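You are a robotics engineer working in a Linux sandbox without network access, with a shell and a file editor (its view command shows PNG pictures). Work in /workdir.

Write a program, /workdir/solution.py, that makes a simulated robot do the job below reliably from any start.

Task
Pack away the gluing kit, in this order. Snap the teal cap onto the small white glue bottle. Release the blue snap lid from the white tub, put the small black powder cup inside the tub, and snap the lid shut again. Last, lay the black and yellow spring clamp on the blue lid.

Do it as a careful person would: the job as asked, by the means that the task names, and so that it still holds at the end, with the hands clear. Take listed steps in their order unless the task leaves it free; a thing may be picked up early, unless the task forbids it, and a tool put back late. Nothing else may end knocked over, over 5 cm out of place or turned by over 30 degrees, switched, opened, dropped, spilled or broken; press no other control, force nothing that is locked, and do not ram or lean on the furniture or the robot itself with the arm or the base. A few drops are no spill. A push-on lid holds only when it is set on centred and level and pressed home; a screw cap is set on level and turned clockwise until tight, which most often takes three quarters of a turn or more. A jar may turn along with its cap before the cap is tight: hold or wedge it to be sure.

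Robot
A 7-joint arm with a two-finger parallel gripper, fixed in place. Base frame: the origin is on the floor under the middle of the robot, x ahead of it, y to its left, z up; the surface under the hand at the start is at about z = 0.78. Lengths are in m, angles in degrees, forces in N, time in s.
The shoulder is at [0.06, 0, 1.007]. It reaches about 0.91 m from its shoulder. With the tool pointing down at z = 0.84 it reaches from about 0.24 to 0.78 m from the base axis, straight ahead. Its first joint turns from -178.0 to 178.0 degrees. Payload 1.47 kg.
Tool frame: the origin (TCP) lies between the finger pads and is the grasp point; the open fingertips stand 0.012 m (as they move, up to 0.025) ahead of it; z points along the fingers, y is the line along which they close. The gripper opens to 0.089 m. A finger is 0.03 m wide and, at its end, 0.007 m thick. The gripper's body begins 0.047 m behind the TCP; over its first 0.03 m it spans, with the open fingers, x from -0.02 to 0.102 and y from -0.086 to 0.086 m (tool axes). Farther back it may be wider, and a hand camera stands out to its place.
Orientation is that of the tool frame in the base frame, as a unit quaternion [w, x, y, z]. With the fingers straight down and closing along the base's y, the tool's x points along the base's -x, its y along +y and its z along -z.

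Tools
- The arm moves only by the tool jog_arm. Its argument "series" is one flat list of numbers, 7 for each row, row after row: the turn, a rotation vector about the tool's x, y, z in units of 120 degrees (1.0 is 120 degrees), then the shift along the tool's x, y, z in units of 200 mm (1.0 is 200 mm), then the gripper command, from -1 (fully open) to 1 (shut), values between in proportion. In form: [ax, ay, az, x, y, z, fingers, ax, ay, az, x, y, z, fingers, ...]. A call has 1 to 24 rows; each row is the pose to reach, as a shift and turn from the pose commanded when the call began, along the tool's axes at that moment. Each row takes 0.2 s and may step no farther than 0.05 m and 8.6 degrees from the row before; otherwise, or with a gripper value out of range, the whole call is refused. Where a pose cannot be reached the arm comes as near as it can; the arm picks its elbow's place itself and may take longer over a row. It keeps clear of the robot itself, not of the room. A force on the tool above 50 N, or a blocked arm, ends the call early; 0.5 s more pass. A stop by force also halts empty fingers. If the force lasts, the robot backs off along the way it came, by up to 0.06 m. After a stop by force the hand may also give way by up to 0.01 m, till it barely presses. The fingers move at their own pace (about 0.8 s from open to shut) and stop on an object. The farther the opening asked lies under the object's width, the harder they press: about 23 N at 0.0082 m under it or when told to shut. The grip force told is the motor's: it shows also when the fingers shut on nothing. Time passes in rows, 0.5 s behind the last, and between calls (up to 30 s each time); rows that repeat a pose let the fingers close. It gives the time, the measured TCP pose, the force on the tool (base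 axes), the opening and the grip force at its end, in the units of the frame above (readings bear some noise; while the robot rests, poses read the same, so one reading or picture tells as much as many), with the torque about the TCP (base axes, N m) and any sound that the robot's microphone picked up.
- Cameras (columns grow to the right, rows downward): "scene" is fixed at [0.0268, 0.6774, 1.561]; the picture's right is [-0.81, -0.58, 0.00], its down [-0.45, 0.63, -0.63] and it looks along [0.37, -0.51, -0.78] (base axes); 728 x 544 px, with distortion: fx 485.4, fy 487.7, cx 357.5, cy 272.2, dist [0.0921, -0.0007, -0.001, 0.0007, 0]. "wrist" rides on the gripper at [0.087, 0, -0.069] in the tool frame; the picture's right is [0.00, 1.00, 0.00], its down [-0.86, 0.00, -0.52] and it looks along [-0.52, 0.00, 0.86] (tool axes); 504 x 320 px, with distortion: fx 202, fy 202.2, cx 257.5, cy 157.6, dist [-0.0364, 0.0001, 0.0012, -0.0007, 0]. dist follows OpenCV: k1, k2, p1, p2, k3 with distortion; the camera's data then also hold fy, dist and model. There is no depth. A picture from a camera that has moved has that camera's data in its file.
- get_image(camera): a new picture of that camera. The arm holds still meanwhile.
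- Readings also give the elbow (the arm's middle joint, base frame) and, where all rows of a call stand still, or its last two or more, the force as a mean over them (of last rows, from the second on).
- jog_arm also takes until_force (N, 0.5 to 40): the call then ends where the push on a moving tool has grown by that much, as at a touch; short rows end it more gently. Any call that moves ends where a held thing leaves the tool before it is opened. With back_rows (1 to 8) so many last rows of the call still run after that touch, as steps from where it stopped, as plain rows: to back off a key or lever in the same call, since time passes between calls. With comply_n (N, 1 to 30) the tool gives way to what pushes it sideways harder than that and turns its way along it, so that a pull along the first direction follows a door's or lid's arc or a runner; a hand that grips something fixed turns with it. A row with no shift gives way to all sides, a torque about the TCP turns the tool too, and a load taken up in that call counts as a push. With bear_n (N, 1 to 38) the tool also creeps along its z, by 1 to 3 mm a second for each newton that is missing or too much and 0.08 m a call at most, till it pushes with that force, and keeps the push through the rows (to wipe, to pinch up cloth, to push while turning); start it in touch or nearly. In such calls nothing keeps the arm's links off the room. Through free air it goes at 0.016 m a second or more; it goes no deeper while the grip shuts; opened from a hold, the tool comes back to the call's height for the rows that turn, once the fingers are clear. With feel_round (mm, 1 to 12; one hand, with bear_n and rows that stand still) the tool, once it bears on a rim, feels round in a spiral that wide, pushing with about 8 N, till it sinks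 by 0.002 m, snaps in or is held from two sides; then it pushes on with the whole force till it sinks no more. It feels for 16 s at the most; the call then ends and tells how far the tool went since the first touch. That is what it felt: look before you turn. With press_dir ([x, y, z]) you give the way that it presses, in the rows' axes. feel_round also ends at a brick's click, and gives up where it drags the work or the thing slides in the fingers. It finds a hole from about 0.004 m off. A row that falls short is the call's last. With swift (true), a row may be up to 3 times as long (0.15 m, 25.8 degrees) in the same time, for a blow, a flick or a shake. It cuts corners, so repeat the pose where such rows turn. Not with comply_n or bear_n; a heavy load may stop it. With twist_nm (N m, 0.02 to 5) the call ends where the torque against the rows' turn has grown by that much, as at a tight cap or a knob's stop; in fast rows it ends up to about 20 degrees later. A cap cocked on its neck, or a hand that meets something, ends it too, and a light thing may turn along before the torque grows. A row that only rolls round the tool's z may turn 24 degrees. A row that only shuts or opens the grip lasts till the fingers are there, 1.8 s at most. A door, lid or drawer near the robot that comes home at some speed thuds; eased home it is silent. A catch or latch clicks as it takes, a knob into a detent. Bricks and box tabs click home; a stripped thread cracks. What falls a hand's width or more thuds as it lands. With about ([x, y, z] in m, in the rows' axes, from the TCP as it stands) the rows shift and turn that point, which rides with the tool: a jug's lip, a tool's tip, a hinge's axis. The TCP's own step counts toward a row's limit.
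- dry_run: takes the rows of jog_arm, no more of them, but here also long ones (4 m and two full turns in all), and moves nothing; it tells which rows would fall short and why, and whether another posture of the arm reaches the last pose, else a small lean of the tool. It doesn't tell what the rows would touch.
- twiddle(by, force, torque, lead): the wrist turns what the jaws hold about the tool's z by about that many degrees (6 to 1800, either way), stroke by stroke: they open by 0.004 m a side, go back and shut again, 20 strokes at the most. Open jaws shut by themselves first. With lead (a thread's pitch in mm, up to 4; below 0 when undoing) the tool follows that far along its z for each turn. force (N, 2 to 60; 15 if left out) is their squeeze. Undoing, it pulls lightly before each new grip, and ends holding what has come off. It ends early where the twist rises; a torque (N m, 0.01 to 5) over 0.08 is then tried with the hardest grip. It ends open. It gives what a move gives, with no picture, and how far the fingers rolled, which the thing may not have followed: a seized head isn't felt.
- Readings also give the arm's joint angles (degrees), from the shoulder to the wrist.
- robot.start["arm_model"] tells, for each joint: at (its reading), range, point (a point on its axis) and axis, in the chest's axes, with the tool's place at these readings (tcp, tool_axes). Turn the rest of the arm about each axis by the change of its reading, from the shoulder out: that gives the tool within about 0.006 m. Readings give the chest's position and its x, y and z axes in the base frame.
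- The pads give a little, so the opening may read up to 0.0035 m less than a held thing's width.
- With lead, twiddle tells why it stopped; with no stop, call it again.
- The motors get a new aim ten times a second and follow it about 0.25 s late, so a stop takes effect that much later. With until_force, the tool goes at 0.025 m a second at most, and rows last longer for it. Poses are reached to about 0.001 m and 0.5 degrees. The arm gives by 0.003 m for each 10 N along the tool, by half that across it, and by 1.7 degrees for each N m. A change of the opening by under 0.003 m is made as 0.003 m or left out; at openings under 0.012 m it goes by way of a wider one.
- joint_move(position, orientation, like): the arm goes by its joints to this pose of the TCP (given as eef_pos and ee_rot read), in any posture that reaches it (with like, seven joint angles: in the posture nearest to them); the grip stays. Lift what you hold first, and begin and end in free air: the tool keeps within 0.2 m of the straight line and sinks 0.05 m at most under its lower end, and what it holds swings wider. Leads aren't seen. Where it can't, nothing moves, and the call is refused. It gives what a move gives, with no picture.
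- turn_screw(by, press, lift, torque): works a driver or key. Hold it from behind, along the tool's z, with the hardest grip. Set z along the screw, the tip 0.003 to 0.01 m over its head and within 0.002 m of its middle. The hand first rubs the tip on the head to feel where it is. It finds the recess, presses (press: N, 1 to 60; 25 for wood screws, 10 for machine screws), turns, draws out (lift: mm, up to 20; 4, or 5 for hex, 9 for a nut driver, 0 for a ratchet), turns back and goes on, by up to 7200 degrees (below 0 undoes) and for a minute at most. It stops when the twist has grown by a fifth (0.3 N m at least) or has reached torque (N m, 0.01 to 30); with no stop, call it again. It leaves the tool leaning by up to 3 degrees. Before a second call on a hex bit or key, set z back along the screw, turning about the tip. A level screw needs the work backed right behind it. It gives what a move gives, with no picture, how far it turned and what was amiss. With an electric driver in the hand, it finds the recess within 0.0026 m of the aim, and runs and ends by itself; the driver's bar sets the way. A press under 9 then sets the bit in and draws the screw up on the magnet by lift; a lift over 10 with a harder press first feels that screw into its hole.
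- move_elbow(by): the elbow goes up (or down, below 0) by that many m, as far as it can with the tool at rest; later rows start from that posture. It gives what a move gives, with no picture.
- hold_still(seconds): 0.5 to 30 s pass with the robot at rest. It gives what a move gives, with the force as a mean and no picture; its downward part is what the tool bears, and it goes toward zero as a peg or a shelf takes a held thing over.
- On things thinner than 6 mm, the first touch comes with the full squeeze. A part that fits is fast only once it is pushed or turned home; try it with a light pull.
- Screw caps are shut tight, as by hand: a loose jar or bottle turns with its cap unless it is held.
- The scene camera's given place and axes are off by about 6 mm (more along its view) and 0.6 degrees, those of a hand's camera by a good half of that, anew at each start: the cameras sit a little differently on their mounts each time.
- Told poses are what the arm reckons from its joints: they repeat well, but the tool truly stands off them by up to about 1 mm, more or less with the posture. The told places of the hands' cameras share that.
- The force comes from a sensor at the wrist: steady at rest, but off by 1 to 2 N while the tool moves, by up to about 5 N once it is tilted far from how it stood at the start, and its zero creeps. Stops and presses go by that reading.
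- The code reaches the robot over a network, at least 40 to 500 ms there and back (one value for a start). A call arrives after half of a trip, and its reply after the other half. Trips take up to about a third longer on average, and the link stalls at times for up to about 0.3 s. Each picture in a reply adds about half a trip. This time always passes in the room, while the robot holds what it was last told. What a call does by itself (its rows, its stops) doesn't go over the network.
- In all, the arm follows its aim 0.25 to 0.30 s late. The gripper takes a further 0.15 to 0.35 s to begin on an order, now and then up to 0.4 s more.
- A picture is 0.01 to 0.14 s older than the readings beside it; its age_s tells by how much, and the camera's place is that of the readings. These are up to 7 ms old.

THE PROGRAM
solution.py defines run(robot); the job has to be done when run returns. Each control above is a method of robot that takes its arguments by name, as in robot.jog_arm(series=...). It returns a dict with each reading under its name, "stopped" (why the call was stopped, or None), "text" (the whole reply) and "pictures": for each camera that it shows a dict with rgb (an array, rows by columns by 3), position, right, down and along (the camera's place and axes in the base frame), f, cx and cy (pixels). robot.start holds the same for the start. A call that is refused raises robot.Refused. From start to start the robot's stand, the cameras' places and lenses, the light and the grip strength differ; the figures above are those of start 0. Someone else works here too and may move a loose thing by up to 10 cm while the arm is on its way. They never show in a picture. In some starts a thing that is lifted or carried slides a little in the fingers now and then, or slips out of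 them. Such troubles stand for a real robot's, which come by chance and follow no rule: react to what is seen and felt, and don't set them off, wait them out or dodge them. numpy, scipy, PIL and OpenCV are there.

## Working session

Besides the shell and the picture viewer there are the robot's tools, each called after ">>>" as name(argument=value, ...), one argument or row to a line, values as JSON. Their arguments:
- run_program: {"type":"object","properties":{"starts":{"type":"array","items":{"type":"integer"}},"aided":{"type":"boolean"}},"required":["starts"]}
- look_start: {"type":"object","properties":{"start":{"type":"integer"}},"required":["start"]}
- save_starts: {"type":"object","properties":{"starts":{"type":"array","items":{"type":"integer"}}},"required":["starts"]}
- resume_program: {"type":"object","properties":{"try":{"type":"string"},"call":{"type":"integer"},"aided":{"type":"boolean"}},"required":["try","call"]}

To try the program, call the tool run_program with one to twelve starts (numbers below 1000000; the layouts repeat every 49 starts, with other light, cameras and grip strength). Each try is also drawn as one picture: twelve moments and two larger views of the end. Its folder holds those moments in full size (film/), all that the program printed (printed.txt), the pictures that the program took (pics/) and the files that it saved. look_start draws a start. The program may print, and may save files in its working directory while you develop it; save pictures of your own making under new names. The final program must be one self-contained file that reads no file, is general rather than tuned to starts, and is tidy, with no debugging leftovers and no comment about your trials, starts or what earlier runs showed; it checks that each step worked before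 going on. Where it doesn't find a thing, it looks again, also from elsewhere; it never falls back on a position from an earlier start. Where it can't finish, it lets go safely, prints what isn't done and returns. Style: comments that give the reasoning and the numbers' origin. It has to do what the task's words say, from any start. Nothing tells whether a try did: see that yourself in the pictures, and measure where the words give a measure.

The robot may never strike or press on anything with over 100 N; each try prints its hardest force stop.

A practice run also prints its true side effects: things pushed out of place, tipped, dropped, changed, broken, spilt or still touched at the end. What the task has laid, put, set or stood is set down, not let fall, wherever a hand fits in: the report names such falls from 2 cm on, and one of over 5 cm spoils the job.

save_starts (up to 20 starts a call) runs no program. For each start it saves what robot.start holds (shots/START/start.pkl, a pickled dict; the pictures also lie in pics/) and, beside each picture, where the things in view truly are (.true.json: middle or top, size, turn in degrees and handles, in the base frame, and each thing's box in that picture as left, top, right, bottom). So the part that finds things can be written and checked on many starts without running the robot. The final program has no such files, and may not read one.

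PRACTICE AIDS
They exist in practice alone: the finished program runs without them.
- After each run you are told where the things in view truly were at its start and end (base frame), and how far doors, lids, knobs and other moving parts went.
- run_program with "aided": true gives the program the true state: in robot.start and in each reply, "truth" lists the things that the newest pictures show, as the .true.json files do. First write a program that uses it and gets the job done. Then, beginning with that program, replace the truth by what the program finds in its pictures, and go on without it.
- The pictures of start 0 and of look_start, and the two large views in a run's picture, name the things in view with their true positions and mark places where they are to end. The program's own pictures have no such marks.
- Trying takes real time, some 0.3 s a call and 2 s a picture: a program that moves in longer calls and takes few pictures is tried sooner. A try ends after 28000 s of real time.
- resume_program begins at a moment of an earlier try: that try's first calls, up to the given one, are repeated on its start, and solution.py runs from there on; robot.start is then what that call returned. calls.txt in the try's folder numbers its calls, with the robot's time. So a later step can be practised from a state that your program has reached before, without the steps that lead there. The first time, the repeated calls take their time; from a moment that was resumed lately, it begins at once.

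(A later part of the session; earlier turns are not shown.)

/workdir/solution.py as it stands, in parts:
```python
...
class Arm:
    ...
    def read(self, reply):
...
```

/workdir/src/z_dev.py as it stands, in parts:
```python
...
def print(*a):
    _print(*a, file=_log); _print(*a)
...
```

```bash
cd /workdir && ls && wc -l solution.py && python -c "import ast;ast.parse(open('solution.py').read());print('ok')" && sed -n 1,420p solution.py
```

```text
build.sh
data.py
dev.py
last.sh
lib0.py
mkexp.py
mont.py
mounts.pkl
moved.py
pics
runs
shots
solution.py
src
src_bak_046
src_bak_058
start0
sum.sh
t10.py
t11.py
t12.py
t13.py
t14.py
t15.py
t16.py
t2.py
t20.py
t21.py
t22.py
t3.py
t4.py
t5.py
t6.py
t7.py
t8.py
t9.py
t_cal.py
tab.py
1197 solution.py
ok
"""Pack away the gluing kit: cap the bottle, shut the powder cup in the tub, lay the clamp on the lid.

Things are found by fitting the outlines of their shapes to the edges in the hand camera's
pictures, and each is looked at again from close by just before the hand goes for it. Every
way down is guarded by the force sensor. A step counts as done when picture, touch or sound
says so; otherwise the hand lets go safely and the step begins anew with a fresh look.

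Lengths are in m and angles in degrees, shapes in mm. A thing's pose is six numbers: the middle
of its underside in the base frame, and a rotation vector in radians.
"""
from collections import namedtuple
from contextlib import suppress
from itertools import permutations

import cv2
import numpy as np
from scipy.optimize import least_squares
from scipy.spatial import cKDTree
from scipy.spatial.transform import Rotation

UP = np.array([0.0, 0.0, 1.0])
STILL = np.zeros(3)
DOWNWARD = np.diag([-1.0, 1.0, -1.0])       # the tool's axes with the fingers straight down

# From the robot's description.
WIDE = 0.089                        # the gripper's full opening
SHOULDER = np.array([0.06, 0.0])
ROUGH_TABLE = 0.78                  # good enough for the first look; a touch then gives the height


class Setback(Exception):
    """A step didn't go as it should, and may be tried again."""


class Slip(Setback):
    """The held thing has left the fingers."""


# ---------------------------------------------------------------------------------- geometry

def heading(yaw):
    return np.array([np.cos(np.radians(yaw)), np.sin(np.radians(yaw)), 0.0])


def bearing(way):
    return np.degrees(np.arctan2(way[1], way[0]))


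def azimuth(p):
    return bearing(p[:2] - SHOULDER)


def at(p, z):
    return np.array([p[0], p[1], z])


def apart(p, q):
    """The distance between two places, seen from above."""
    return np.linalg.norm(p[:2] - q[:2])


def attitude(yaw, pitch=0.0, roll=0.0):
    """The tool's axes. At pitch 0 the fingers point down and close across the heading, along
    which the camera looks from behind them. A pitch below 0 swings the camera up."""
    return Rotation.from_euler("yxz", [-pitch, roll, yaw], degrees=True).as_matrix() @ DOWNWARD


def upright(p, yaw=0.0):
    return np.array([*p[:3], 0.0, 0.0, np.radians(yaw)])


def posed(points, pose):
    return Rotation.from_rotvec(pose[3:6]).apply(points) + pose[:3]


def axes_of(pose):
    return Rotation.from_rotvec(pose[3:6]).as_matrix()


def tilt_of(pose):
    return np.degrees(np.arccos(min(1, axes_of(pose)[2, 2])))


def uphill(pose):
    """The bearing in which a tilted thing's underside rises."""
    return bearing(-axes_of(pose)[:, 2])


def reframed(pose, axes, origin):
    """A pose given in the frame with these axes and this origin, as seen from outside it."""
    return np.array([*(axes @ pose[:3] + origin), *Rotation.from_matrix(axes @ axes_of(pose)).as_rotvec()])


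# ----------------------------------------------------------------------------------- the arm

def drawn_in(p):
    """A place, brought toward the shoulder as far as the downward hand needs to reach it. The
    arm's two long links make 0.649 m and are level with the TCP at z = 0.76; the wrist adds
    0.076 m, of which 0.011 m is kept in hand."""
    reach = np.sqrt(0.649 ** 2 - (p[2] - 0.76) ** 2) + 0.065
    return p - heading(azimuth(p)) * max(0, apart(p, SHOULDER) - reach)


def tip_length(width):
    """How far the fingertips stand ahead of the TCP: they swing forward as they close."""
    return np.interp(width, [0, 0.04, 0.06, 0.08, WIDE], [0.024, 0.023, 0.0205, 0.0145, 0.012])


def hand_blocks(width):
    """Convex blocks (tool frame) that cover what the camera sees of fingers, links and palm."""
    half, tip = width / 2, tip_length(width)
    finger = [(half, tip), (half + 0.008, tip), (half + 0.018, tip - 0.04), (half, tip - 0.05)]
    links = [(half + 0.005, tip - 0.036), (half + 0.02, tip - 0.036), (0.08, -0.055), (half * 0.3, -0.055)]
    palm = [(x, y, z) for x in (0, 0.032) for y in (-0.05, 0.05) for z in (-0.047, -0.07)]
    return [np.array(palm)] + [np.array([(x, side * y, z) for y, z in block for x in (-0.016, 0.016)])
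                               for block in (finger, links) for side in (-1, 1)]


def hand_balls(width):
    """Balls (tool x, y, z and radius) that cover fingers, links, camera, palm and wrist."""
    half = width / 2
    jaws = [(0, side * (half + out), z, radius) for side in (-1, 1)
            for out, z, radius in ((0.004, 0.004, 0.016), (0.012, -0.02, 0.02), (0.022, -0.055, 0.024))]
    return np.array(jaws + [(0.087, 0, -0.072, 0.028), (0, 0, -0.1, 0.055), (0, 0, -0.16, 0.05),
                            (0, 0, -0.22, 0.06), (0, 0, -0.28, 0.075)])


class Arm:
    """Moves in the base frame on top of the robot's tool-relative rows."""

    def __init__(self, robot):
        self.robot = robot
        self.opening = WIDE
        self.sound = None               # the last "pop" or "snap" that was heard
        self.read(robot.start)

    def read(self, reply):
        self.p = np.array(reply["eef_pos"])
        self.axes = Rotation.from_quat(np.roll(reply["ee_rot"], -1)).as_matrix()
        self.width, self.squeeze = reply["grip_width"], reply["grasp_force"]
        self.force = np.array(reply["wrist_force"])
        back, self.roll, yaw = Rotation.from_matrix(self.axes @ DOWNWARD).as_euler("yxz", degrees=True)
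        self.yaw, self.pitch = self.unwound(yaw, self.p), -back
        for line in reply["text"].splitlines():
            if line.startswith("heard"):
                self.sound = max(("pop", "snap"), key=line.rfind) if "pop" in line or "snap" in line else self.sound

    @staticmethod
    def unwound(yaw, p):
        """The last joint has its stop where the hand faces away from the shoulder, so yaws
        are counted from there and never turn across it."""
        return azimuth(p) + (yaw - azimuth(p)) % 360

    def in_hand(self, pose):
        return reframed(pose, self.axes.T, -self.axes.T @ self.p)

    def pinching(self):
        """The motor's force shows also when the fingers have shut on nothing."""
        return self.squeeze > 8 and self.width > 0.005

    def series(self, rows):
        fingers = np.clip(1 - 2 * self.opening / WIDE, -1, 1)
        return [float(x) for turn, shift in rows
                for x in (*self.axes.T @ turn / 120, *self.axes.T @ shift / 0.2, fingers)]

    def jog(self, rows, **options):
        """Run rows of (turn, shift) in base axes. Tells whether a touch ended them as asked."""
        reply = self.robot.jog_arm(series=self.series(rows), **options)
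        self.read(reply)
        if reply["stopped"] and "left the tool" in reply["stopped"]:
            raise Slip("the held thing slipped out of the fingers")
        if reply["stopped"] and "until_force" not in options:
            raise Setback("the arm was stopped: " + reply["stopped"])
        return bool(reply["stopped"])

    def course(self, p, yaw, pitch, step):
        """Stances (x, y, z, yaw, pitch, roll) along a straight line, each within a row's limits.
        Any roll, as a move that fell short may leave, is undone on the way."""
        start = np.array([*self.p, self.yaw, self.pitch, self.roll])
        way = np.array([*p, self.unwound(yaw, p), pitch, 0]) - start
        count = int(np.ceil(max(1, np.linalg.norm(way[:3]) / step, (np.hypot(*way[3:5]) + abs(way[5])) / 7.5)))
        return start + way * np.arange(1, count + 1)[:, None] / count

    def row_to(self, stance):
        turn = Rotation.from_matrix(attitude(*stance[3:]) @ self.axes.T).as_rotvec(degrees=True)
        return turn, stance[:3] - self.p

    def reaches(self, p, yaw, pitch):
        stances = self.course(p, yaw, pitch, 0.04)
        rows = [self.row_to(stance) for stance in stances[::-3][::-1]]
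        return "fall short" not in self.robot.dry_run(series=self.series(rows))["text"]

    def move(self, p, yaw=None, pitch=None, step=0.04, within=0.003, **options):
        """Go straight to a pose, correcting up to twice for what the joints' play leaves over.
        Tells whether a touch ended the move."""
        yaw, pitch = self.yaw if yaw is None else yaw, self.pitch if pitch is None else pitch
        arrivals = 0
        while arrivals < 3:
            stances = self.course(p, yaw, pitch, step)
            rows = [self.row_to(stance) for stance in stances[:22]]
            if self.jog(rows + rows[-1:], **options):       # the repeated row lets the arm settle
                return True
            turn, shift = self.row_to(stances[:22][-1])
            if np.linalg.norm(shift) > 0.03 or np.linalg.norm(turn) > 8:
                raise Setback("the arm can't reach the place")
            if len(stances) <= 22:
                arrivals += 1
                if np.linalg.norm(shift) < within:
                    break
        return False

    def rise(self, z, **options):
        if z > self.p[2] + 0.004:
            self.move(drawn_in(at(self.p, z)), **options)

    def swing(self, p, yaw):
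        """Go by the joints into the plain elbow-up posture, from wherever the wrist is wound."""
        posture = [azimuth(p), 0, 0, 100, 0, 85, 180 - (yaw - azimuth(p)) % 360]
        quaternion = np.roll(Rotation.from_matrix(attitude(yaw)).as_quat(), 1)
        self.read(self.robot.joint_move(position=[float(x) for x in p], like=[float(x) for x in posture],
                                        orientation=[float(x) for x in quaternion]))

    def feel(self, p, yaw=None, pitch=None, force=2.5, step=0.004):
        """Creep toward a pose and tell whether something was met on the way. The sensor errs
        by up to 2 N in motion, so a stop counts only once a firmer try gets no farther. What
        gives way softly shows in the force that is left at rest."""
        way, unloaded, stopped_at = p - self.p, self.force, None
        while self.move(p, yaw, pitch, step, within=0.001, until_force=force):
            if stopped_at is not None and np.linalg.norm(self.p - stopped_at) < 0.003:
                return True
            stopped_at, force = self.p, force + 0.5
        return (unloaded - self.force) @ way > 1.5 * np.linalg.norm(way)

    def slide(self, p, yaw=None, pitch=None, **care):
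        """Go to a pose along a way that ought to be free."""
        if self.feel(p, yaw, pitch, **care) and np.linalg.norm(self.p - p) > 0.004:
            raise Setback("the hand met something on its way")

    def grip(self, opening):
        """Set the fingers; the still rows after it show whether the grip lasts."""
        self.opening = opening
        for count in (1, 3):
            self.read(self.robot.jog_arm(series=self.series([(STILL, STILL)] * count)))

    def press(self):
        """Push down harder step by step until something snaps. Push fits take 5 to 35 N. The
        arm bends sideways under load, which would tip the work, so each step steers back, and
        that steering is undone as the push eases."""
        start, steered = self.p, np.zeros(3)
        for force in range(6, 39, 4):
            if self.sound == "snap":
                break
            back = at(start - self.p, 0)
            steered += back
            self.jog([(STILL, back)] * 5, bear_n=force)
        self.jog([(STILL, -steered * min(1, row / 5)) for row in range(1, 10)], bear_n=1)

    def bear_down(self, rows, force, **options):
        self.jog(rows, bear_n=force, press_dir=[float(x) for x in self.axes.T @ -UP], **options)

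    def lever(self, degrees, force):
        """Raise the back of the hand about the upper corner of the fingertips, in half degrees,
        while bearing straight down so that the work stays on the table."""
        turns = np.linspace(0, degrees, max(5, 2 * degrees + 1))[1:]
        self.bear_down([(-self.axes[:, 1] * turn, STILL) for turn in turns], force, about=[0.012, 0, 0.011])


# -------------------------------------------------------------------------------- the things

def turned(*profiles):
    """The convex parts of a round thing as point clouds, from profiles of (radius, height)."""
    angles = np.linspace(0, 2 * np.pi, 48, endpoint=False)
    return [np.array([(r * np.cos(a), r * np.sin(a), z) for r, z in profile for a in angles]) / 1000
            for profile in profiles]


def slabs(*plans, low=4, high=22):
    """Convex parts with upright sides, from their plans (x, y), each with its mirror image."""
    return [np.array([(x, side * y, z) for x, y in plan for z in (low, high)]) / 1000
            for plan in plans for side in ((1, -1) if min(y for _, y in plan) > 0 else (1,))]


# How a change of colour from outside a thing to inside it tells of its edge.
def bluer(change):
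    return change[..., 2] - change[..., 0]


def yellower(change):
    return change[..., 1] - change[..., 2]


def darker(change):
    return -change[..., 0]


def unlike(change):
    return np.linalg.norm(change, axis=-1)


class Thing:
    """parts: the shapes whose outline is fitted, measured in close pictures; rest: what else
    takes up room. levels: the heights above the table where it may rest. colour: what the parts
    must show, if anything. least: the score that a fit needs. A sharp outline gives 0.6 to 0.9,
    white or yellow on light wood 0.4 to 0.6, and chance under 0.4, or under 0.2 with a colour."""

    def __init__(self, name, parts, contrast, colour=None, levels=(0,), least=0.45, rest=(), slack=(0, 0, 0, 0)):
        self.name, self.parts, self.contrast, self.colour = name, parts, contrast, colour
        self.levels, self.least = levels, least
        self.body = parts + list(rest)
        self.slack = (0.01, 0.01, *slack)       # how far a fit may move each number of a guessed pose
        # Corners, the middles of the edges and inner points stand for it where room is reckoned.
        points = np.vstack([(part + other) / 2 for part in self.body
                            for other in (part, np.roll(part, 2, 0), part.mean(0))])
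        self.cloud = np.unique((points / 0.006).round(), axis=0) * 0.006


# Heights above the table, as felt with the fingertips.
CAP_SEAT, CAP_TOP = 0.067, 0.0954       # the cap's mouth and top, while it sits loose on the bottle
LID_SEAT, LID_TOP = 0.063, 0.073        # the underside and top of the shut lid
LID_LOOSE = 0.0012                      # what it stands higher until it is pressed home
TUB_FLOOR = 0.009                       # the top of the powder in the tub
LID_RADIUS = 0.045

CAP = Thing("teal cap", turned([(5.7, 0), (4.6, 26), (3.1, 27.5)]), darker, "teal", (0, CAP_SEAT))
BOTTLE = Thing("glue bottle", turned([(13.2, 0), (14.2, 1.5), (14.2, 44), (12.6, 50), (8, 55)],
                                     [(8, 54), (8, 63.7), (4, 65.7)], [(3.8, 65.7), (1.1, 84.8)]), unlike, least=0.38)
LID = Thing("blue lid", turned([(44.9, 1), (44.9, 8.3), (43.4, 10)]), bluer, "blue", (LID_SEAT, 0),
            slack=(0.004, 0.05, 0.05, 0))
TUB = Thing("white tub", turned([(37.9, 0), (42.3, 68.5)]), unlike, least=0.42)
CUP = Thing("powder cup", turned([(29.8, 0), (32, 32)]), darker)
# The clamp's x points from its handles to its jaws. Its parts are the yellow sleeves and pads.
CLAMP = Thing("spring clamp", slabs([(-72, 34), (-72, 44), (-30, 42), (-30, 31)],
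                                    [(58, -7.5), (58, 7.5), (76, 7.5), (76, -7.5)]),
              yellower, "yellow", (0, LID_TOP), least=0.3, slack=(0, 0, 0, 0.1),
              rest=slabs([(-72, 31), (-72, 45), (5, 28), (5, 11)],
                         [(-8, -28), (-8, 28), (45, 27), (66, 13), (66, -13), (45, -27)]))


# ------------------------------------------------------------------------------------ seeing

def ramp(value, none, full):
    return np.clip((value - none) / (full - none), 0, 1)


def sample(image, pixels):
    """An image's values between its pixels; 0 outside it."""
    flat = pixels.reshape(-1, pixels.shape[-2], 2).astype(np.float32)
    return cv2.remap(image, flat, None, cv2.INTER_LINEAR).reshape(pixels.shape[:-1] + image.shape[2:])


class View:
    """An undistorted picture with its camera. mount is the camera's shift and turn from where it
    is said to be; all views of one camera share it, and so gain by a later calibration."""

    def __init__(self, picture, mount):
        self.mount = mount
        self.origin = np.array(picture["position"])
        self.axes = np.array([picture[name] for name in ("right", "down", "along")])
        self.focus = np.array([picture["f"], picture["fy"]])
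        self.middle = np.array([picture["cx"], picture["cy"]])
        lens = np.array([[picture["f"], 0, picture["cx"]], [0, picture["fy"], picture["cy"]], [0, 0, 1]])
        rgb = cv2.undistort(picture["rgb"].astype(np.float32), lens, np.array(picture["dist"]))
        self.rgb = cv2.GaussianBlur(rgb, (0, 0), 0.6)
        self.open = np.zeros(rgb.shape[:2], np.float32)     # 1 where the picture can be used
        self.open[3:-3, 3:-3] = 1
        # The edges' direction as a doubled angle, so that dark-to-light and light-to-dark agree.
        # Its length nears 1 above 5 grey levels a pixel, which wood grain and noise stay under.
        across, down = (cv2.Sobel(self.rgb, cv2.CV_32F, *order) / 8 for order in ((1, 0), (0, 1)))
        energy = (across ** 2 + down ** 2).sum(2, keepdims=True) + 5.0 ** 2
        self.edge = np.dstack([(across ** 2 - down ** 2).sum(2), 2 * (across * down).sum(2)]) / energy
        # Colours as log ratios, which brightness doesn't change; a cast shifts them by some 0.08.
        red, green, blue = np.log(self.rgb + 10).transpose(2, 0, 1)
        self.colour = dict(
            blue=ramp(blue - red, 0.05, 0.25) * ramp(blue - green, 0, 0.06),
            teal=ramp(green - red, 0, 0.2) * ramp(blue - green, 0.14, 0.06) * ramp(blue - green, -0.4, -0.3),
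            yellow=ramp(green - blue, 0.35, 0.55) * ramp(red - green, 0.3, 0.2))

    def camera(self):
        """The camera's true axes (as rows) and place."""
        axes = Rotation.from_rotvec(self.mount[3:]).as_matrix() @ self.axes
        return axes, self.origin + self.mount[:3] @ axes

    def project(self, points):
        axes, origin = self.camera()
        local = (points - origin) @ axes.T
        return self.middle + self.focus * local[..., :2] / np.maximum(local[..., 2:], 0.005)

    def on_level(self, pixels, z):
        axes, origin = self.camera()
        rays = (pixels - self.middle) / self.focus @ axes[:2] + axes[2]
        return origin + rays * ((z - origin[2]) / np.minimum(rays[:, 2], -0.05))[:, None]

    def hide(self, points, margin):
        hull = cv2.convexHull(np.clip(self.project(points), -5000, 5000).round().astype(np.int32))
        cv2.fillConvexPoly(self.open, hull, 0)
        cv2.polylines(self.open, [hull], True, 0, 2 * margin)

    def spots(self, colour, count):
        """The middles of the largest patches of a colour."""
        _, _, stats, middles = cv2.connectedComponentsWithStats(np.uint8(self.colour[colour] * self.open > 0.5))
        areas = stats[1:, cv2.CC_STAT_AREA]
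        return middles[1:][[i for i in np.argsort(-areas)[:count] if areas[i] > 12]]

    def outline(self, parts, pose, count):
        """Evenly spread points on a thing's outline and halfway in from them (both in its own
        frame), and the outline's outward normals in the picture."""
        rims = []
        for part in parts:
            pixels = self.project(posed(part, pose))
            corners = cv2.convexHull(pixels.astype(np.float32), returnPoints=False)[:, 0]
            sides = np.roll(pixels[corners], -1, 0) - pixels[corners]
            lengths = np.linalg.norm(sides, axis=1) + 1e-9
            normals = sides[:, ::-1] * [1, -1] / lengths[:, None]
            rims.append((part[corners], lengths, normals, (pixels[corners] * normals).sum(1)))
        spacing = sum(rim[1].sum() for rim in rims) / count
        found = []
        for part, rim in zip(parts, rims):
            corners, lengths, normals, _ = rim
            ends = np.cumsum(lengths)
            way = np.arange(0, ends[-1], spacing)
```

```bash
cd /workdir && sed -n 420,820p solution.py
```

```text
            way = np.arange(0, ends[-1], spacing)
            side = np.searchsorted(ends, way)
            share = ((ends[side] - way) / lengths[side])[:, None]
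            points = corners[side] * share + np.roll(corners, -1, 0)[side] * (1 - share)
            outside = np.ones(len(points), bool)
            for other in rims:
                if other is not rim:
                    outside &= (self.project(posed(points, pose)) @ other[2].T - other[3]).max(1) > 0.5
            found.append(np.hstack([points, (points + part.mean(0)) / 2, normals[side]])[outside])
        return np.hsplit(np.vstack(found), [3, 6])

    def likeness(self, thing, pose, shifts):
        """For each shift of the pose: the share of the outline that has an edge along it, the
        share of the inside that has the thing's colour, and the share that is in sight."""
        if np.any(np.abs(self.project(pose[:3]) - self.middle) > self.middle + 60):
            return np.zeros((3, len(shifts)))
        points, inner, normals = self.outline(thing.parts, pose, 60)
        pixels = self.project(posed(points, pose) + shifts[:, None])
        seen = sample(self.open, pixels)
        doubled = np.stack([normals[:, 0] ** 2 - normals[:, 1] ** 2, 2 * normals[:, 0] * normals[:, 1]], 1)
        edged = (sample(self.edge, pixels) * doubled).sum(2)
        tinted = 1
        if thing.colour:
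            tinted = sample(self.colour[thing.colour], self.project(posed(inner, pose) + shifts[:, None]))
        return np.array([edged * seen, tinted * seen, seen]).mean(2)

    def confirms(self, thing, pose):
        """Whether a thing's outline is there, and fits no better anywhere within 20 mm. Colour
        is left out, since glare may take it from one side."""
        shifts = np.mgrid[-13:14, -13:14, :1].reshape(3, -1).T * 0.0015
        edged, _, seen = self.likeness(thing, pose, np.vstack([STILL, shifts]))
        fit = edged / (seen + 0.15)
        return edged[0] > 0.25 * seen[0] and fit[0] > 0.75 * fit.max()

    def edges(self, thing, pose, reach):
        """Outline points, their normals, and the edges found within reach (pixels) of them."""
        points, _, normals = self.outline(thing.parts, pose, 90)
        pixels = self.project(posed(points, pose))
        steps = np.arange(-reach - 1, reach + 1.1, 0.5)
        lines = pixels[:, None] + steps[:, None] * normals[:, None]
        colours = sample(self.rgb, lines)
        slope = thing.contrast(colours[:, :-2] - colours[:, 2:]) * (sample(self.open, lines[:, 1:-1]) > 0.5)
        before, peak, after = slope[:, :-2], slope[:, 1:-1], slope[:, 2:]
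        strength = np.where((peak >= before) & (peak > after) & (before * after > 0) & (peak > 5), peak, 0)
        # A faint edge close by beats a strong one farther off. A parabola gives the exact place.
        best = np.arange(len(points)), np.argmax(np.sqrt(strength) * np.exp(-0.5 * (steps[2:-2] / reach) ** 2), 1)
        bend = np.maximum((2 * peak - before - after)[best], 1e-3)
        offset = steps[best[1] + 2] + 0.25 * (after - before)[best] / bend
        good = (strength[best] > 0) & (sample(self.open, pixels[None])[0] > 0.5)
        return points[good], normals[good], (pixels + offset[:, None] * normals)[good]


def scores(views, thing, pose, shifts=STILL[None]):
    """How well all views together bear a pose out, from 0 to 1. What is barely in sight counts
    for little, and a good third of the inside has to show the thing's colour."""
    edged, tinted, seen = sum(view.likeness(thing, pose, shifts) for view in views)
    return edged / (seen + 0.15) * ramp(tinted / (seen + 1e-6), 0.05, 0.35)


def refine(views, thing, pose, slack, mount_slack=(0,) * 6, reaches=(4, 3, 2)):
    """Move a pose until its outline lies on the edges. slack says by how much each of its six
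    numbers may be off; with mount_slack the camera's mount is corrected along with it."""
    mount = views[0].mount
    spread = np.array([*slack, *mount_slack])
    free = spread > 0
    prior = np.array([*pose, *mount])
    state, values = prior.copy(), np.zeros(free.sum())

    def cost(values, matches, noise):
        state[free] = prior[free] + values * spread[free]
        mount[:] = state[6:]
        miss = np.concatenate([((view.project(posed(points, state)) - pixels) * normals).sum(1)
                               for view, (points, normals, pixels) in zip(views, matches)]) / noise
        # Cauchy's loss, so that edges of shadows and print don't pull.
        return np.concatenate([np.sign(miss) * np.sqrt(np.log1p(miss ** 2)), values * 1.5])

    for reach in reaches:
        matches = [view.edges(thing, state, reach) for view in views]
        values = least_squares(cost, values, args=(matches, reach / 4), ftol=1e-4).x
        cost(values, matches, 1)
    return state[:6]


def sweep(views, thing, pose, radius):
    """Slide a pose over its level in steps of 1.5 pixels; the best (score, pose) of each patch."""
    step = 1.5 * min(np.linalg.norm(view.origin - pose[:3]) / view.focus[0] for view in views)
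    shifts = np.mgrid[-8:8, -8:8, :1].reshape(3, -1).T * step
    patches = np.mgrid[-30:31, -30:31, :1].reshape(3, -1).T * step * 16
    found = []
    for patch in patches[np.linalg.norm(patches, axis=1) < radius + 8 * step]:
        there = pose + [*patch, 0, 0, 0]
        score = scores(views, thing, there, shifts)
        found.append((score.max(), there + [*shifts[score.argmax()], 0, 0, 0]))
    return found


def nudged(views, thing, pose):
    """The best (score, pose) within 6 mm of a guess."""
    shifts = np.mgrid[-3:4, -3:4, :1].reshape(3, -1).T * 0.002
    score = scores(views, thing, pose, shifts)
    return score.max(), pose + [*shifts[score.argmax()], 0, 0, 0]


def clamp_guesses(views, z):
    """Poses of the clamp on a level, from pairs of yellow spots that lie as two of its parts do."""
    marks = [part.mean(0) for part in CLAMP.parts]
    found = []
    for view in views:
        for a, b in permutations(view.on_level(view.spots("yellow", 8), z + 0.015), 2):
            for mark_a, mark_b in ((marks[0], marks[1]), (marks[0], marks[2]), (marks[1], marks[2])):
                if abs(apart(a, b) - apart(mark_a, mark_b)) < 0.012:
                    pose = upright(STILL, bearing(b - a) - bearing(mark_b - mark_a))
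                    pose[:3] = at((a + b) / 2 - posed((mark_a + mark_b) / 2, pose), z)
                    found.append(nudged(views, CLAMP, pose))
    return found


def tilted_lid_guesses(views, table):
    """Poses around the largest blue spot of each view: askew on the tub's rim, where one side
    stands a skirt's depth higher, or with one edge on the table."""
    leaning = [(tilt, LID_RADIUS * np.sin(np.radians(tilt)) + 0.003) for tilt in (12, 25, 40, 52, 64, 76)]
    found = []
    for view in views:
        for tilt, height in [(10, LID_TOP), *leaning]:
            for middle in view.on_level(view.spots("blue", 1), table + height):
                for yaw in range(0, 360, 20):
                    pose = np.array([*STILL, *heading(yaw) * np.radians(tilt)])
                    pose[:3] = middle - posed([0, 0, 0.005], pose)
                    found.append(nudged(views, LID, pose))
    return found


def best_fit(views, thing, guesses):
    """Refine the most promising guesses; the best (score, pose), or (0, None)."""
    best = sorted(guesses, key=lambda guess: -guess[0])[:5]
    poses = [refine(views, thing, pose, thing.slack) for score, pose in best if score > 0.1]
    return max(((scores(views, thing, pose)[0], pose) for pose in poses), key=lambda fit: fit[0], default=(0, None))


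def search(views, thing, near, radius):
    """The best (score, pose) of a thing around a place on the table, in each way it may rest."""
    if thing is CLAMP:
        guesses = [guess for level in thing.levels for guess in clamp_guesses(views, near[2] + level)]
        return best_fit(views, thing, guesses)
    few = views[::2] if len(views) > 2 else views
    guesses = [guess for level in thing.levels for guess in sweep(few, thing, upright(near + UP * level), radius)]
    fit = best_fit(views, thing, guesses)
    if thing is CAP and fit[0] < 0.6:       # it may lie on its side, its axis 5.5 mm up
        lying = [np.array([*(near + UP * 0.0055), *heading(yaw) * np.radians(92)]) for yaw in range(0, 360, 15)]
        fit = best_fit(views, thing, guesses + [guess for pose in lying for guess in sweep(few, thing, pose, radius)])
    if thing is LID and fit[0] < 0.7:       # it may have fallen askew; so free a fit gets 0.55 by chance
        tilted = best_fit(views, thing, tilted_lid_guesses(few, near[2]))
        fit = tilted if tilted[0] > max(fit[0], 0.6) else fit
    return fit


def relief(views, table):
    """Points in space on the sharp edges of a row of overlapping views. For each height in turn
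    the neighbours are laid over a view; an edge is at the height where both of them match it."""
    greys = [np.log(view.rgb.mean(2) + 10) for view in views]
    details = [grey - cv2.GaussianBlur(grey, (0, 0), 3) for grey in greys]
    heights = table + np.arange(-0.04, 0.2, 0.004)
    square = np.float32([[150, 60], [350, 60], [350, 200], [150, 200]])
    points = []
    for i, view in list(enumerate(views))[1:-1]:
        rows, columns = np.nonzero(np.linalg.norm(view.edge, axis=2) * cv2.erode(view.open, np.ones((9, 9))) > 0.7)
        misfit = np.zeros((len(heights), len(rows)))
        for level, z in enumerate(heights):
            for j in (i - 1, i + 1):
                warp = cv2.getPerspectiveTransform(np.float32(views[j].project(view.on_level(square, z))), square)
                laid = cv2.warpPerspective(details[j] * views[j].open, warp, view.open.shape[::-1])
                differ, total = (cv2.blur(image, (9, 9))[rows, columns] for image in
                                 (np.abs(details[i] - laid), np.abs(details[i]) + np.abs(laid)))
                misfit[level] += differ / (total + 1e-3) / 2        # 0 if alike, about 0.7 by chance
        best = misfit.argmin(0)
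        rival = np.where(np.abs(heights[:, None] - heights[best]) > 0.015, misfit, 1).min(0)
        sure = (misfit.min(0) < np.minimum(0.35, 0.75 * rival)) & (best > 0) & (best < len(heights) - 1)
        points.append(view.on_level(np.stack([columns, rows], 1)[sure], heights[best[sure]]))
    points = np.vstack(points)
    crowded = cKDTree(points).query_ball_point(points, 0.012, return_length=True) > 12      # lone points are mismatches
    return np.unique((points[crowded] / 0.006).round(), axis=0) * 0.006


# ----------------------------------------------------------------------------------- the job

# How a thing is held: the opening that the fingers come and go with, the opening that holds it,
# and the TCP's height above the table while it is carried, which just clears where it goes to.
Hold = namedtuple("Hold", "loose firm carry")
BY_SIDES = Hold(0.04, 0, 0.135)             # the cap
BY_CHORD = Hold(WIDE, 0.083, 0.11)          # the lid, 1 mm wider than the hand opens; gently, lest it shoot out
FROM_INSIDE = Hold(0.022, 0.036, 0.128)     # the cup, which leaves no room for fingers beside it in the tub
BY_BOTH_ARMS = Hold(0.075, 0, 0.125)        # the clamp, 58 mm across
BY_ONE_ARM = Hold(0.034, 0, 0.125)          # the clamp, where it lies close to something; 16 mm across

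SHUT_TIP = 0.0242       # how far the shut fingertips stand below the TCP
LOOK_HEIGHT = 0.16      # the TCP above the table for a close look
ROOMY = 0.02            # more room than this around the hand is of no further use
TRIES = 12


class Job:
    """A stance is the hand's (place, yaw, pitch)."""

    def __init__(self, robot):
        self.robot, self.arm = robot, Arm(robot)
        self.mount = np.zeros(6)
        self.table = ROUGH_TABLE
        self.middle = azimuth(self.arm.p)       # of the work, seen from the shoulder
        self.poses = {}                         # where each thing was last seen or put
        self.views = {}                         # the close views in which it was last measured
        self.lost = []                          # things that have to be searched for anew
        self.marks = np.zeros((0, 3))           # points on the edges of all other things
        self.held = None
        self.hold = None                        # how it is held
        self.seat = None                        # its pose in the tool frame
        self.home = None                        # the stance in which it was picked up
        self.way_out = None                     # while the hand is at a thing: (opening, place) to leave with
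        self.tries = 0                          # failed tries of the present step
        self.regrips = 0                        # failed grips on the lid

    def raised(self, thing):
        """Whether a thing rests on another rather than on the table."""
        return self.poses[thing][2] > self.table + 0.05

    # Looking

    def look(self):
        arm = self.arm
        view = View(self.robot.get_image(camera="wrist")["pictures"]["wrist"], self.mount)
        for block in hand_blocks(arm.width):    # until it is calibrated, the camera may be 12 pixels off
            view.hide(arm.p + block @ arm.axes.T, 2 if self.mount.any() else 12)
        if self.held:
            self.check_grip(view)
        return view

    def check_grip(self, view):
        """Make sure that the thing is still held, follow it if it slides, and mask it out."""
        arm, thing = self.arm, self.held
        if thing is not CUP and not arm.pinching():
            raise Slip(f"the {thing.name} is no longer in the fingers")
        pose = reframed(self.seat, arm.axes, arm.p)
        slides = [STILL] + [way * far for way in (heading(arm.yaw), -UP) for far in (0.004, 0.008)]
        slack = 0.003, 0.003, 0.002, 0.04, 0.04, 0
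        fits = [refine([view], thing, pose + [*slide, 0, 0, 0], slack) for slide in slides]
        score, fit = max(((scores([view], thing, fit)[0], fit) for fit in fits), key=lambda fit: fit[0])
        if thing is CUP and score < 0.2:                        # an empty hand scores under 0.1
            raise Setback("the powder cup is not to be seen on the fingers")
        if score > scores([view], thing, pose)[0] + 0.2:        # a slide of 4 mm costs about 0.4
            pose, self.seat = fit, arm.in_hand(fit)
        for part in thing.body:
            view.hide(posed(part, pose), 4)

    def survey(self, aside=0):
        """Seven overlapping views straight down, along an arc around the shoulder: over the work,
        or so many degrees to one side of it and coming back toward it."""
        turns = self.middle + aside + np.arange(39, -40, -13) * (-1 if aside < 0 else 1)
        self.go_round(turns[0])
        self.arm.opening, views = 0, []                 # shut fingers hide the least
        for i, turn in enumerate(turns):
            self.arm.move(at(SHOULDER, self.table + 0.3) + heading(turn) * (0.44, 0.5)[i % 2], turn + 180, -31)
            views.append(self.look())
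        return views

    def spot(self, views, thing, near, radius):
        """Search some views for a thing and note its pose; tells whether it is there."""
        score, pose = search(views, thing, at(near, self.table), radius)
        if score < thing.least:
            return False
        if thing is LID and TUB in self.poses and pose[2] < self.table + 0.03 and apart(pose, self.poses[TUB]) < 0.06:
            return False        # in bluish light the open tub can pass for a lid that lies where it stands
        self.poses[thing] = pose
        return True

    def find(self, views=None):
        """Search for the lost things around the middle of the work, then to both sides of it."""
        for aside in (0, 70, -70):
            if self.lost:
                with suppress(Setback, self.robot.Refused):     # a side that can't be reached is left out
                    views = views if views and not aside else self.survey(aside)
                    near = at(SHOULDER, 0) + heading(self.middle + aside) * 0.47
                    self.lost = [thing for thing in self.lost if not self.spot(views, thing, near, 0.5)]
        if self.lost:
            raise Setback(f"the {self.lost[0].name} is nowhere to be seen")

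    def mark_others(self, views):
        marks = relief(views, self.table)
        kit = cKDTree(np.vstack([posed(thing.cloud, pose)[:, :2] for thing, pose in self.poses.items()]))
        self.marks = marks[kit.query(marks[:, :2])[0] > 0.015]

    def look_round(self):
        """Take stock of the table anew, since something may have been moved into the way."""
        views = self.survey()
        for thing, pose in list(self.poses.items()):
            if scores(views, thing, pose)[0] < thing.least:
                self.spot(views, thing, pose, 0.13)
        self.mark_others(views)
        self.find(views)

    def locate(self, thing):
        """Measure a thing's pose in two close views. If it isn't near where it was (others move
        things by up to 0.1 m), look from higher up and from other sides. With something in the
        hand, the views lie farther apart to see past it."""
        height, ahead, aside = (0.135, 0, 0.08) if self.held else (LOOK_HEIGHT, 0.04, 0.04)
        for rise, turn in ((0, 0), (0.1, 0), (0.1, 110), (0.1, -110), (0, 60)):
            for _ in range(3):
                last = at(self.poses[thing], self.table)
                yaw = azimuth(last) + 180 + turn
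                views = self.views[thing] = []
                for side in sorted((-aside, aside), key=lambda side: side * heading(yaw + 90) @ (last - self.arm.p)):
                    self.travel(last + UP * (height + rise) + heading(yaw) * ahead + heading(yaw + 90) * side, yaw, 0)
                    views.append(self.look())
                if not self.spot(views, thing, last, 0.13 + rise):
                    break
                if apart(self.poses[thing], last) < 0.025 and not rise:
                    return
                rise = 0
        self.lost.append(thing)
        raise Setback(f"the {thing.name} is not where it was")

    def cup_in_tub(self):
        """The tub's floor is dark either way, but the black cup also hides the lower part of the
        far wall. Against the top of that wall it reads about 0.15 with the cup and 0.7 without."""
        def brightness(view, z):
            tub = self.poses[TUB][:3]
            far = bearing(tub - view.camera()[1])
            arc = np.array([tub + heading(far + turn) * 0.038 + UP * z for turn in range(-40, 41, 5)])
            return np.median(sample(view.rgb, view.project(arc)))

        self.locate(TUB)
        return np.mean([brightness(view, 0.026) / brightness(view, 0.06) for view in self.views[TUB]]) < 0.38

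    def clamp_on_lid(self):
        self.locate(CLAMP)
        return self.raised(CLAMP) and apart(self.poses[CLAMP], self.poses[LID]) < 0.015

    # Getting about

    def standing_marks(self):
        return self.marks[self.marks[:, 2] > self.table + 0.012]        # lower ones are flat things and shadows

    def obstacles(self, *but):
        """All that stands on the table, filled in down to it."""
        tops = [posed(thing.cloud, pose) for thing, pose in self.poses.items() if thing not in (self.held, *but)]
        tops = np.vstack([self.standing_marks(), *tops])
        return cKDTree(np.vstack([tops - UP * drop for drop in np.arange(0, 0.15, 0.015)]))

    def room(self, obstacles, stances):
        """The least gap that the hand and what it holds leave to the obstacles."""
        balls = hand_balls(self.arm.opening)
        if self.held:
            balls = np.vstack([balls, np.pad(posed(self.held.cloud, self.seat), ((0, 0), (0, 1)))])
        centres = np.array([p + balls[:, :3] @ attitude(yaw, pitch).T for p, yaw, pitch in stances])
        return min(ROOMY, (obstacles.query(centres, distance_upper_bound=0.1)[0] - balls[:, 3]).min())

    def travel(self, p, yaw, pitch):
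        """Go up as far as the things on the way call for, across, and down under guard."""
        arm, obstacles = self.arm, self.obstacles()
        course, z = arm.course(p, yaw, pitch, 0.015), max(arm.p[2], p[2])
        while z < self.table + 0.3 and self.room(obstacles, [(at(row, z), *row[3:5]) for row in course]) < 0.012:
            z += 0.01
        step = 0.025 if self.held else 0.04
        arm.rise(z, step=step)
        arm.move(drawn_in(at(p, z)), yaw, pitch, step)
        if z > p[2] + 0.002:
            arm.slide(p, yaw, pitch, force=6, step=0.01)

    def go_round(self, goal):
        """Swing to an azimuth in the plain posture; high up, since the joints' way may sag by
        50 mm, and in stages, since it has to keep near the straight line."""
        self.arm.rise(self.table + 0.32)
        start = azimuth(self.arm.p)
        for turn in np.linspace(start, goal, 2 + int(abs(goal - start) / 75))[1:]:
            self.arm.swing(at(SHOULDER, self.table + 0.32) + heading(turn) * 0.44, turn + 180)

    def any_yaw(self, pose):
        """Facing the robot if there is room, else turned from there; a new try begins on another
        side. The lid's rim sits well in the pads every sixteenth of a turn and badly in between,
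        so the yaws keep to such steps, and all shift when the lid has sat badly."""
        yaws = np.arange(0, 360, 22.5) + (0, 11, 5, 17)[self.regrips % 4]
        return np.roll(sorted(yaws, key=lambda yaw: heading(yaw) @ heading(azimuth(pose)))[:12], -3 * (self.tries % 3))

    def uphill_yaws(self, pose):
        """A tilted thing is taken from its low side, with both fingers at one height."""
        return self.any_yaw(pose) if tilt_of(pose) < 6 else [uphill(pose) + turn for turn in (0, -8, 8)]

    def flat_yaws(self, pose):
        """A flat hand has to lie across the line from the shoulder: in line with it, the offset
        link of the wrist hangs down to the table."""
        first = -1 if self.tries % 2 else 1
        return [azimuth(pose) + 180 + side * turn for side in (first, -first) for turn in (70, 80, 60, 90, 100, 110)]

    def approach(self, thing, way, yaws=None, ignore=()):
        """Bring the hand to its work on a thing. way(pose, yaw) gives the stances to go through;
        from the first of them the thing is looked at once more. yaws(pose) gives the yaws that
        will do, the best first; the roomiest in reach is taken. What a held thing is brought to
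        has been measured before it was picked up, which will do unless there was a setback."""
        arm = self.arm
        for again in range(3):
            if again or self.tries or not self.held:
                self.locate(thing)
            pose, obstacles = self.poses[thing], self.obstacles(thing, *ignore)
```

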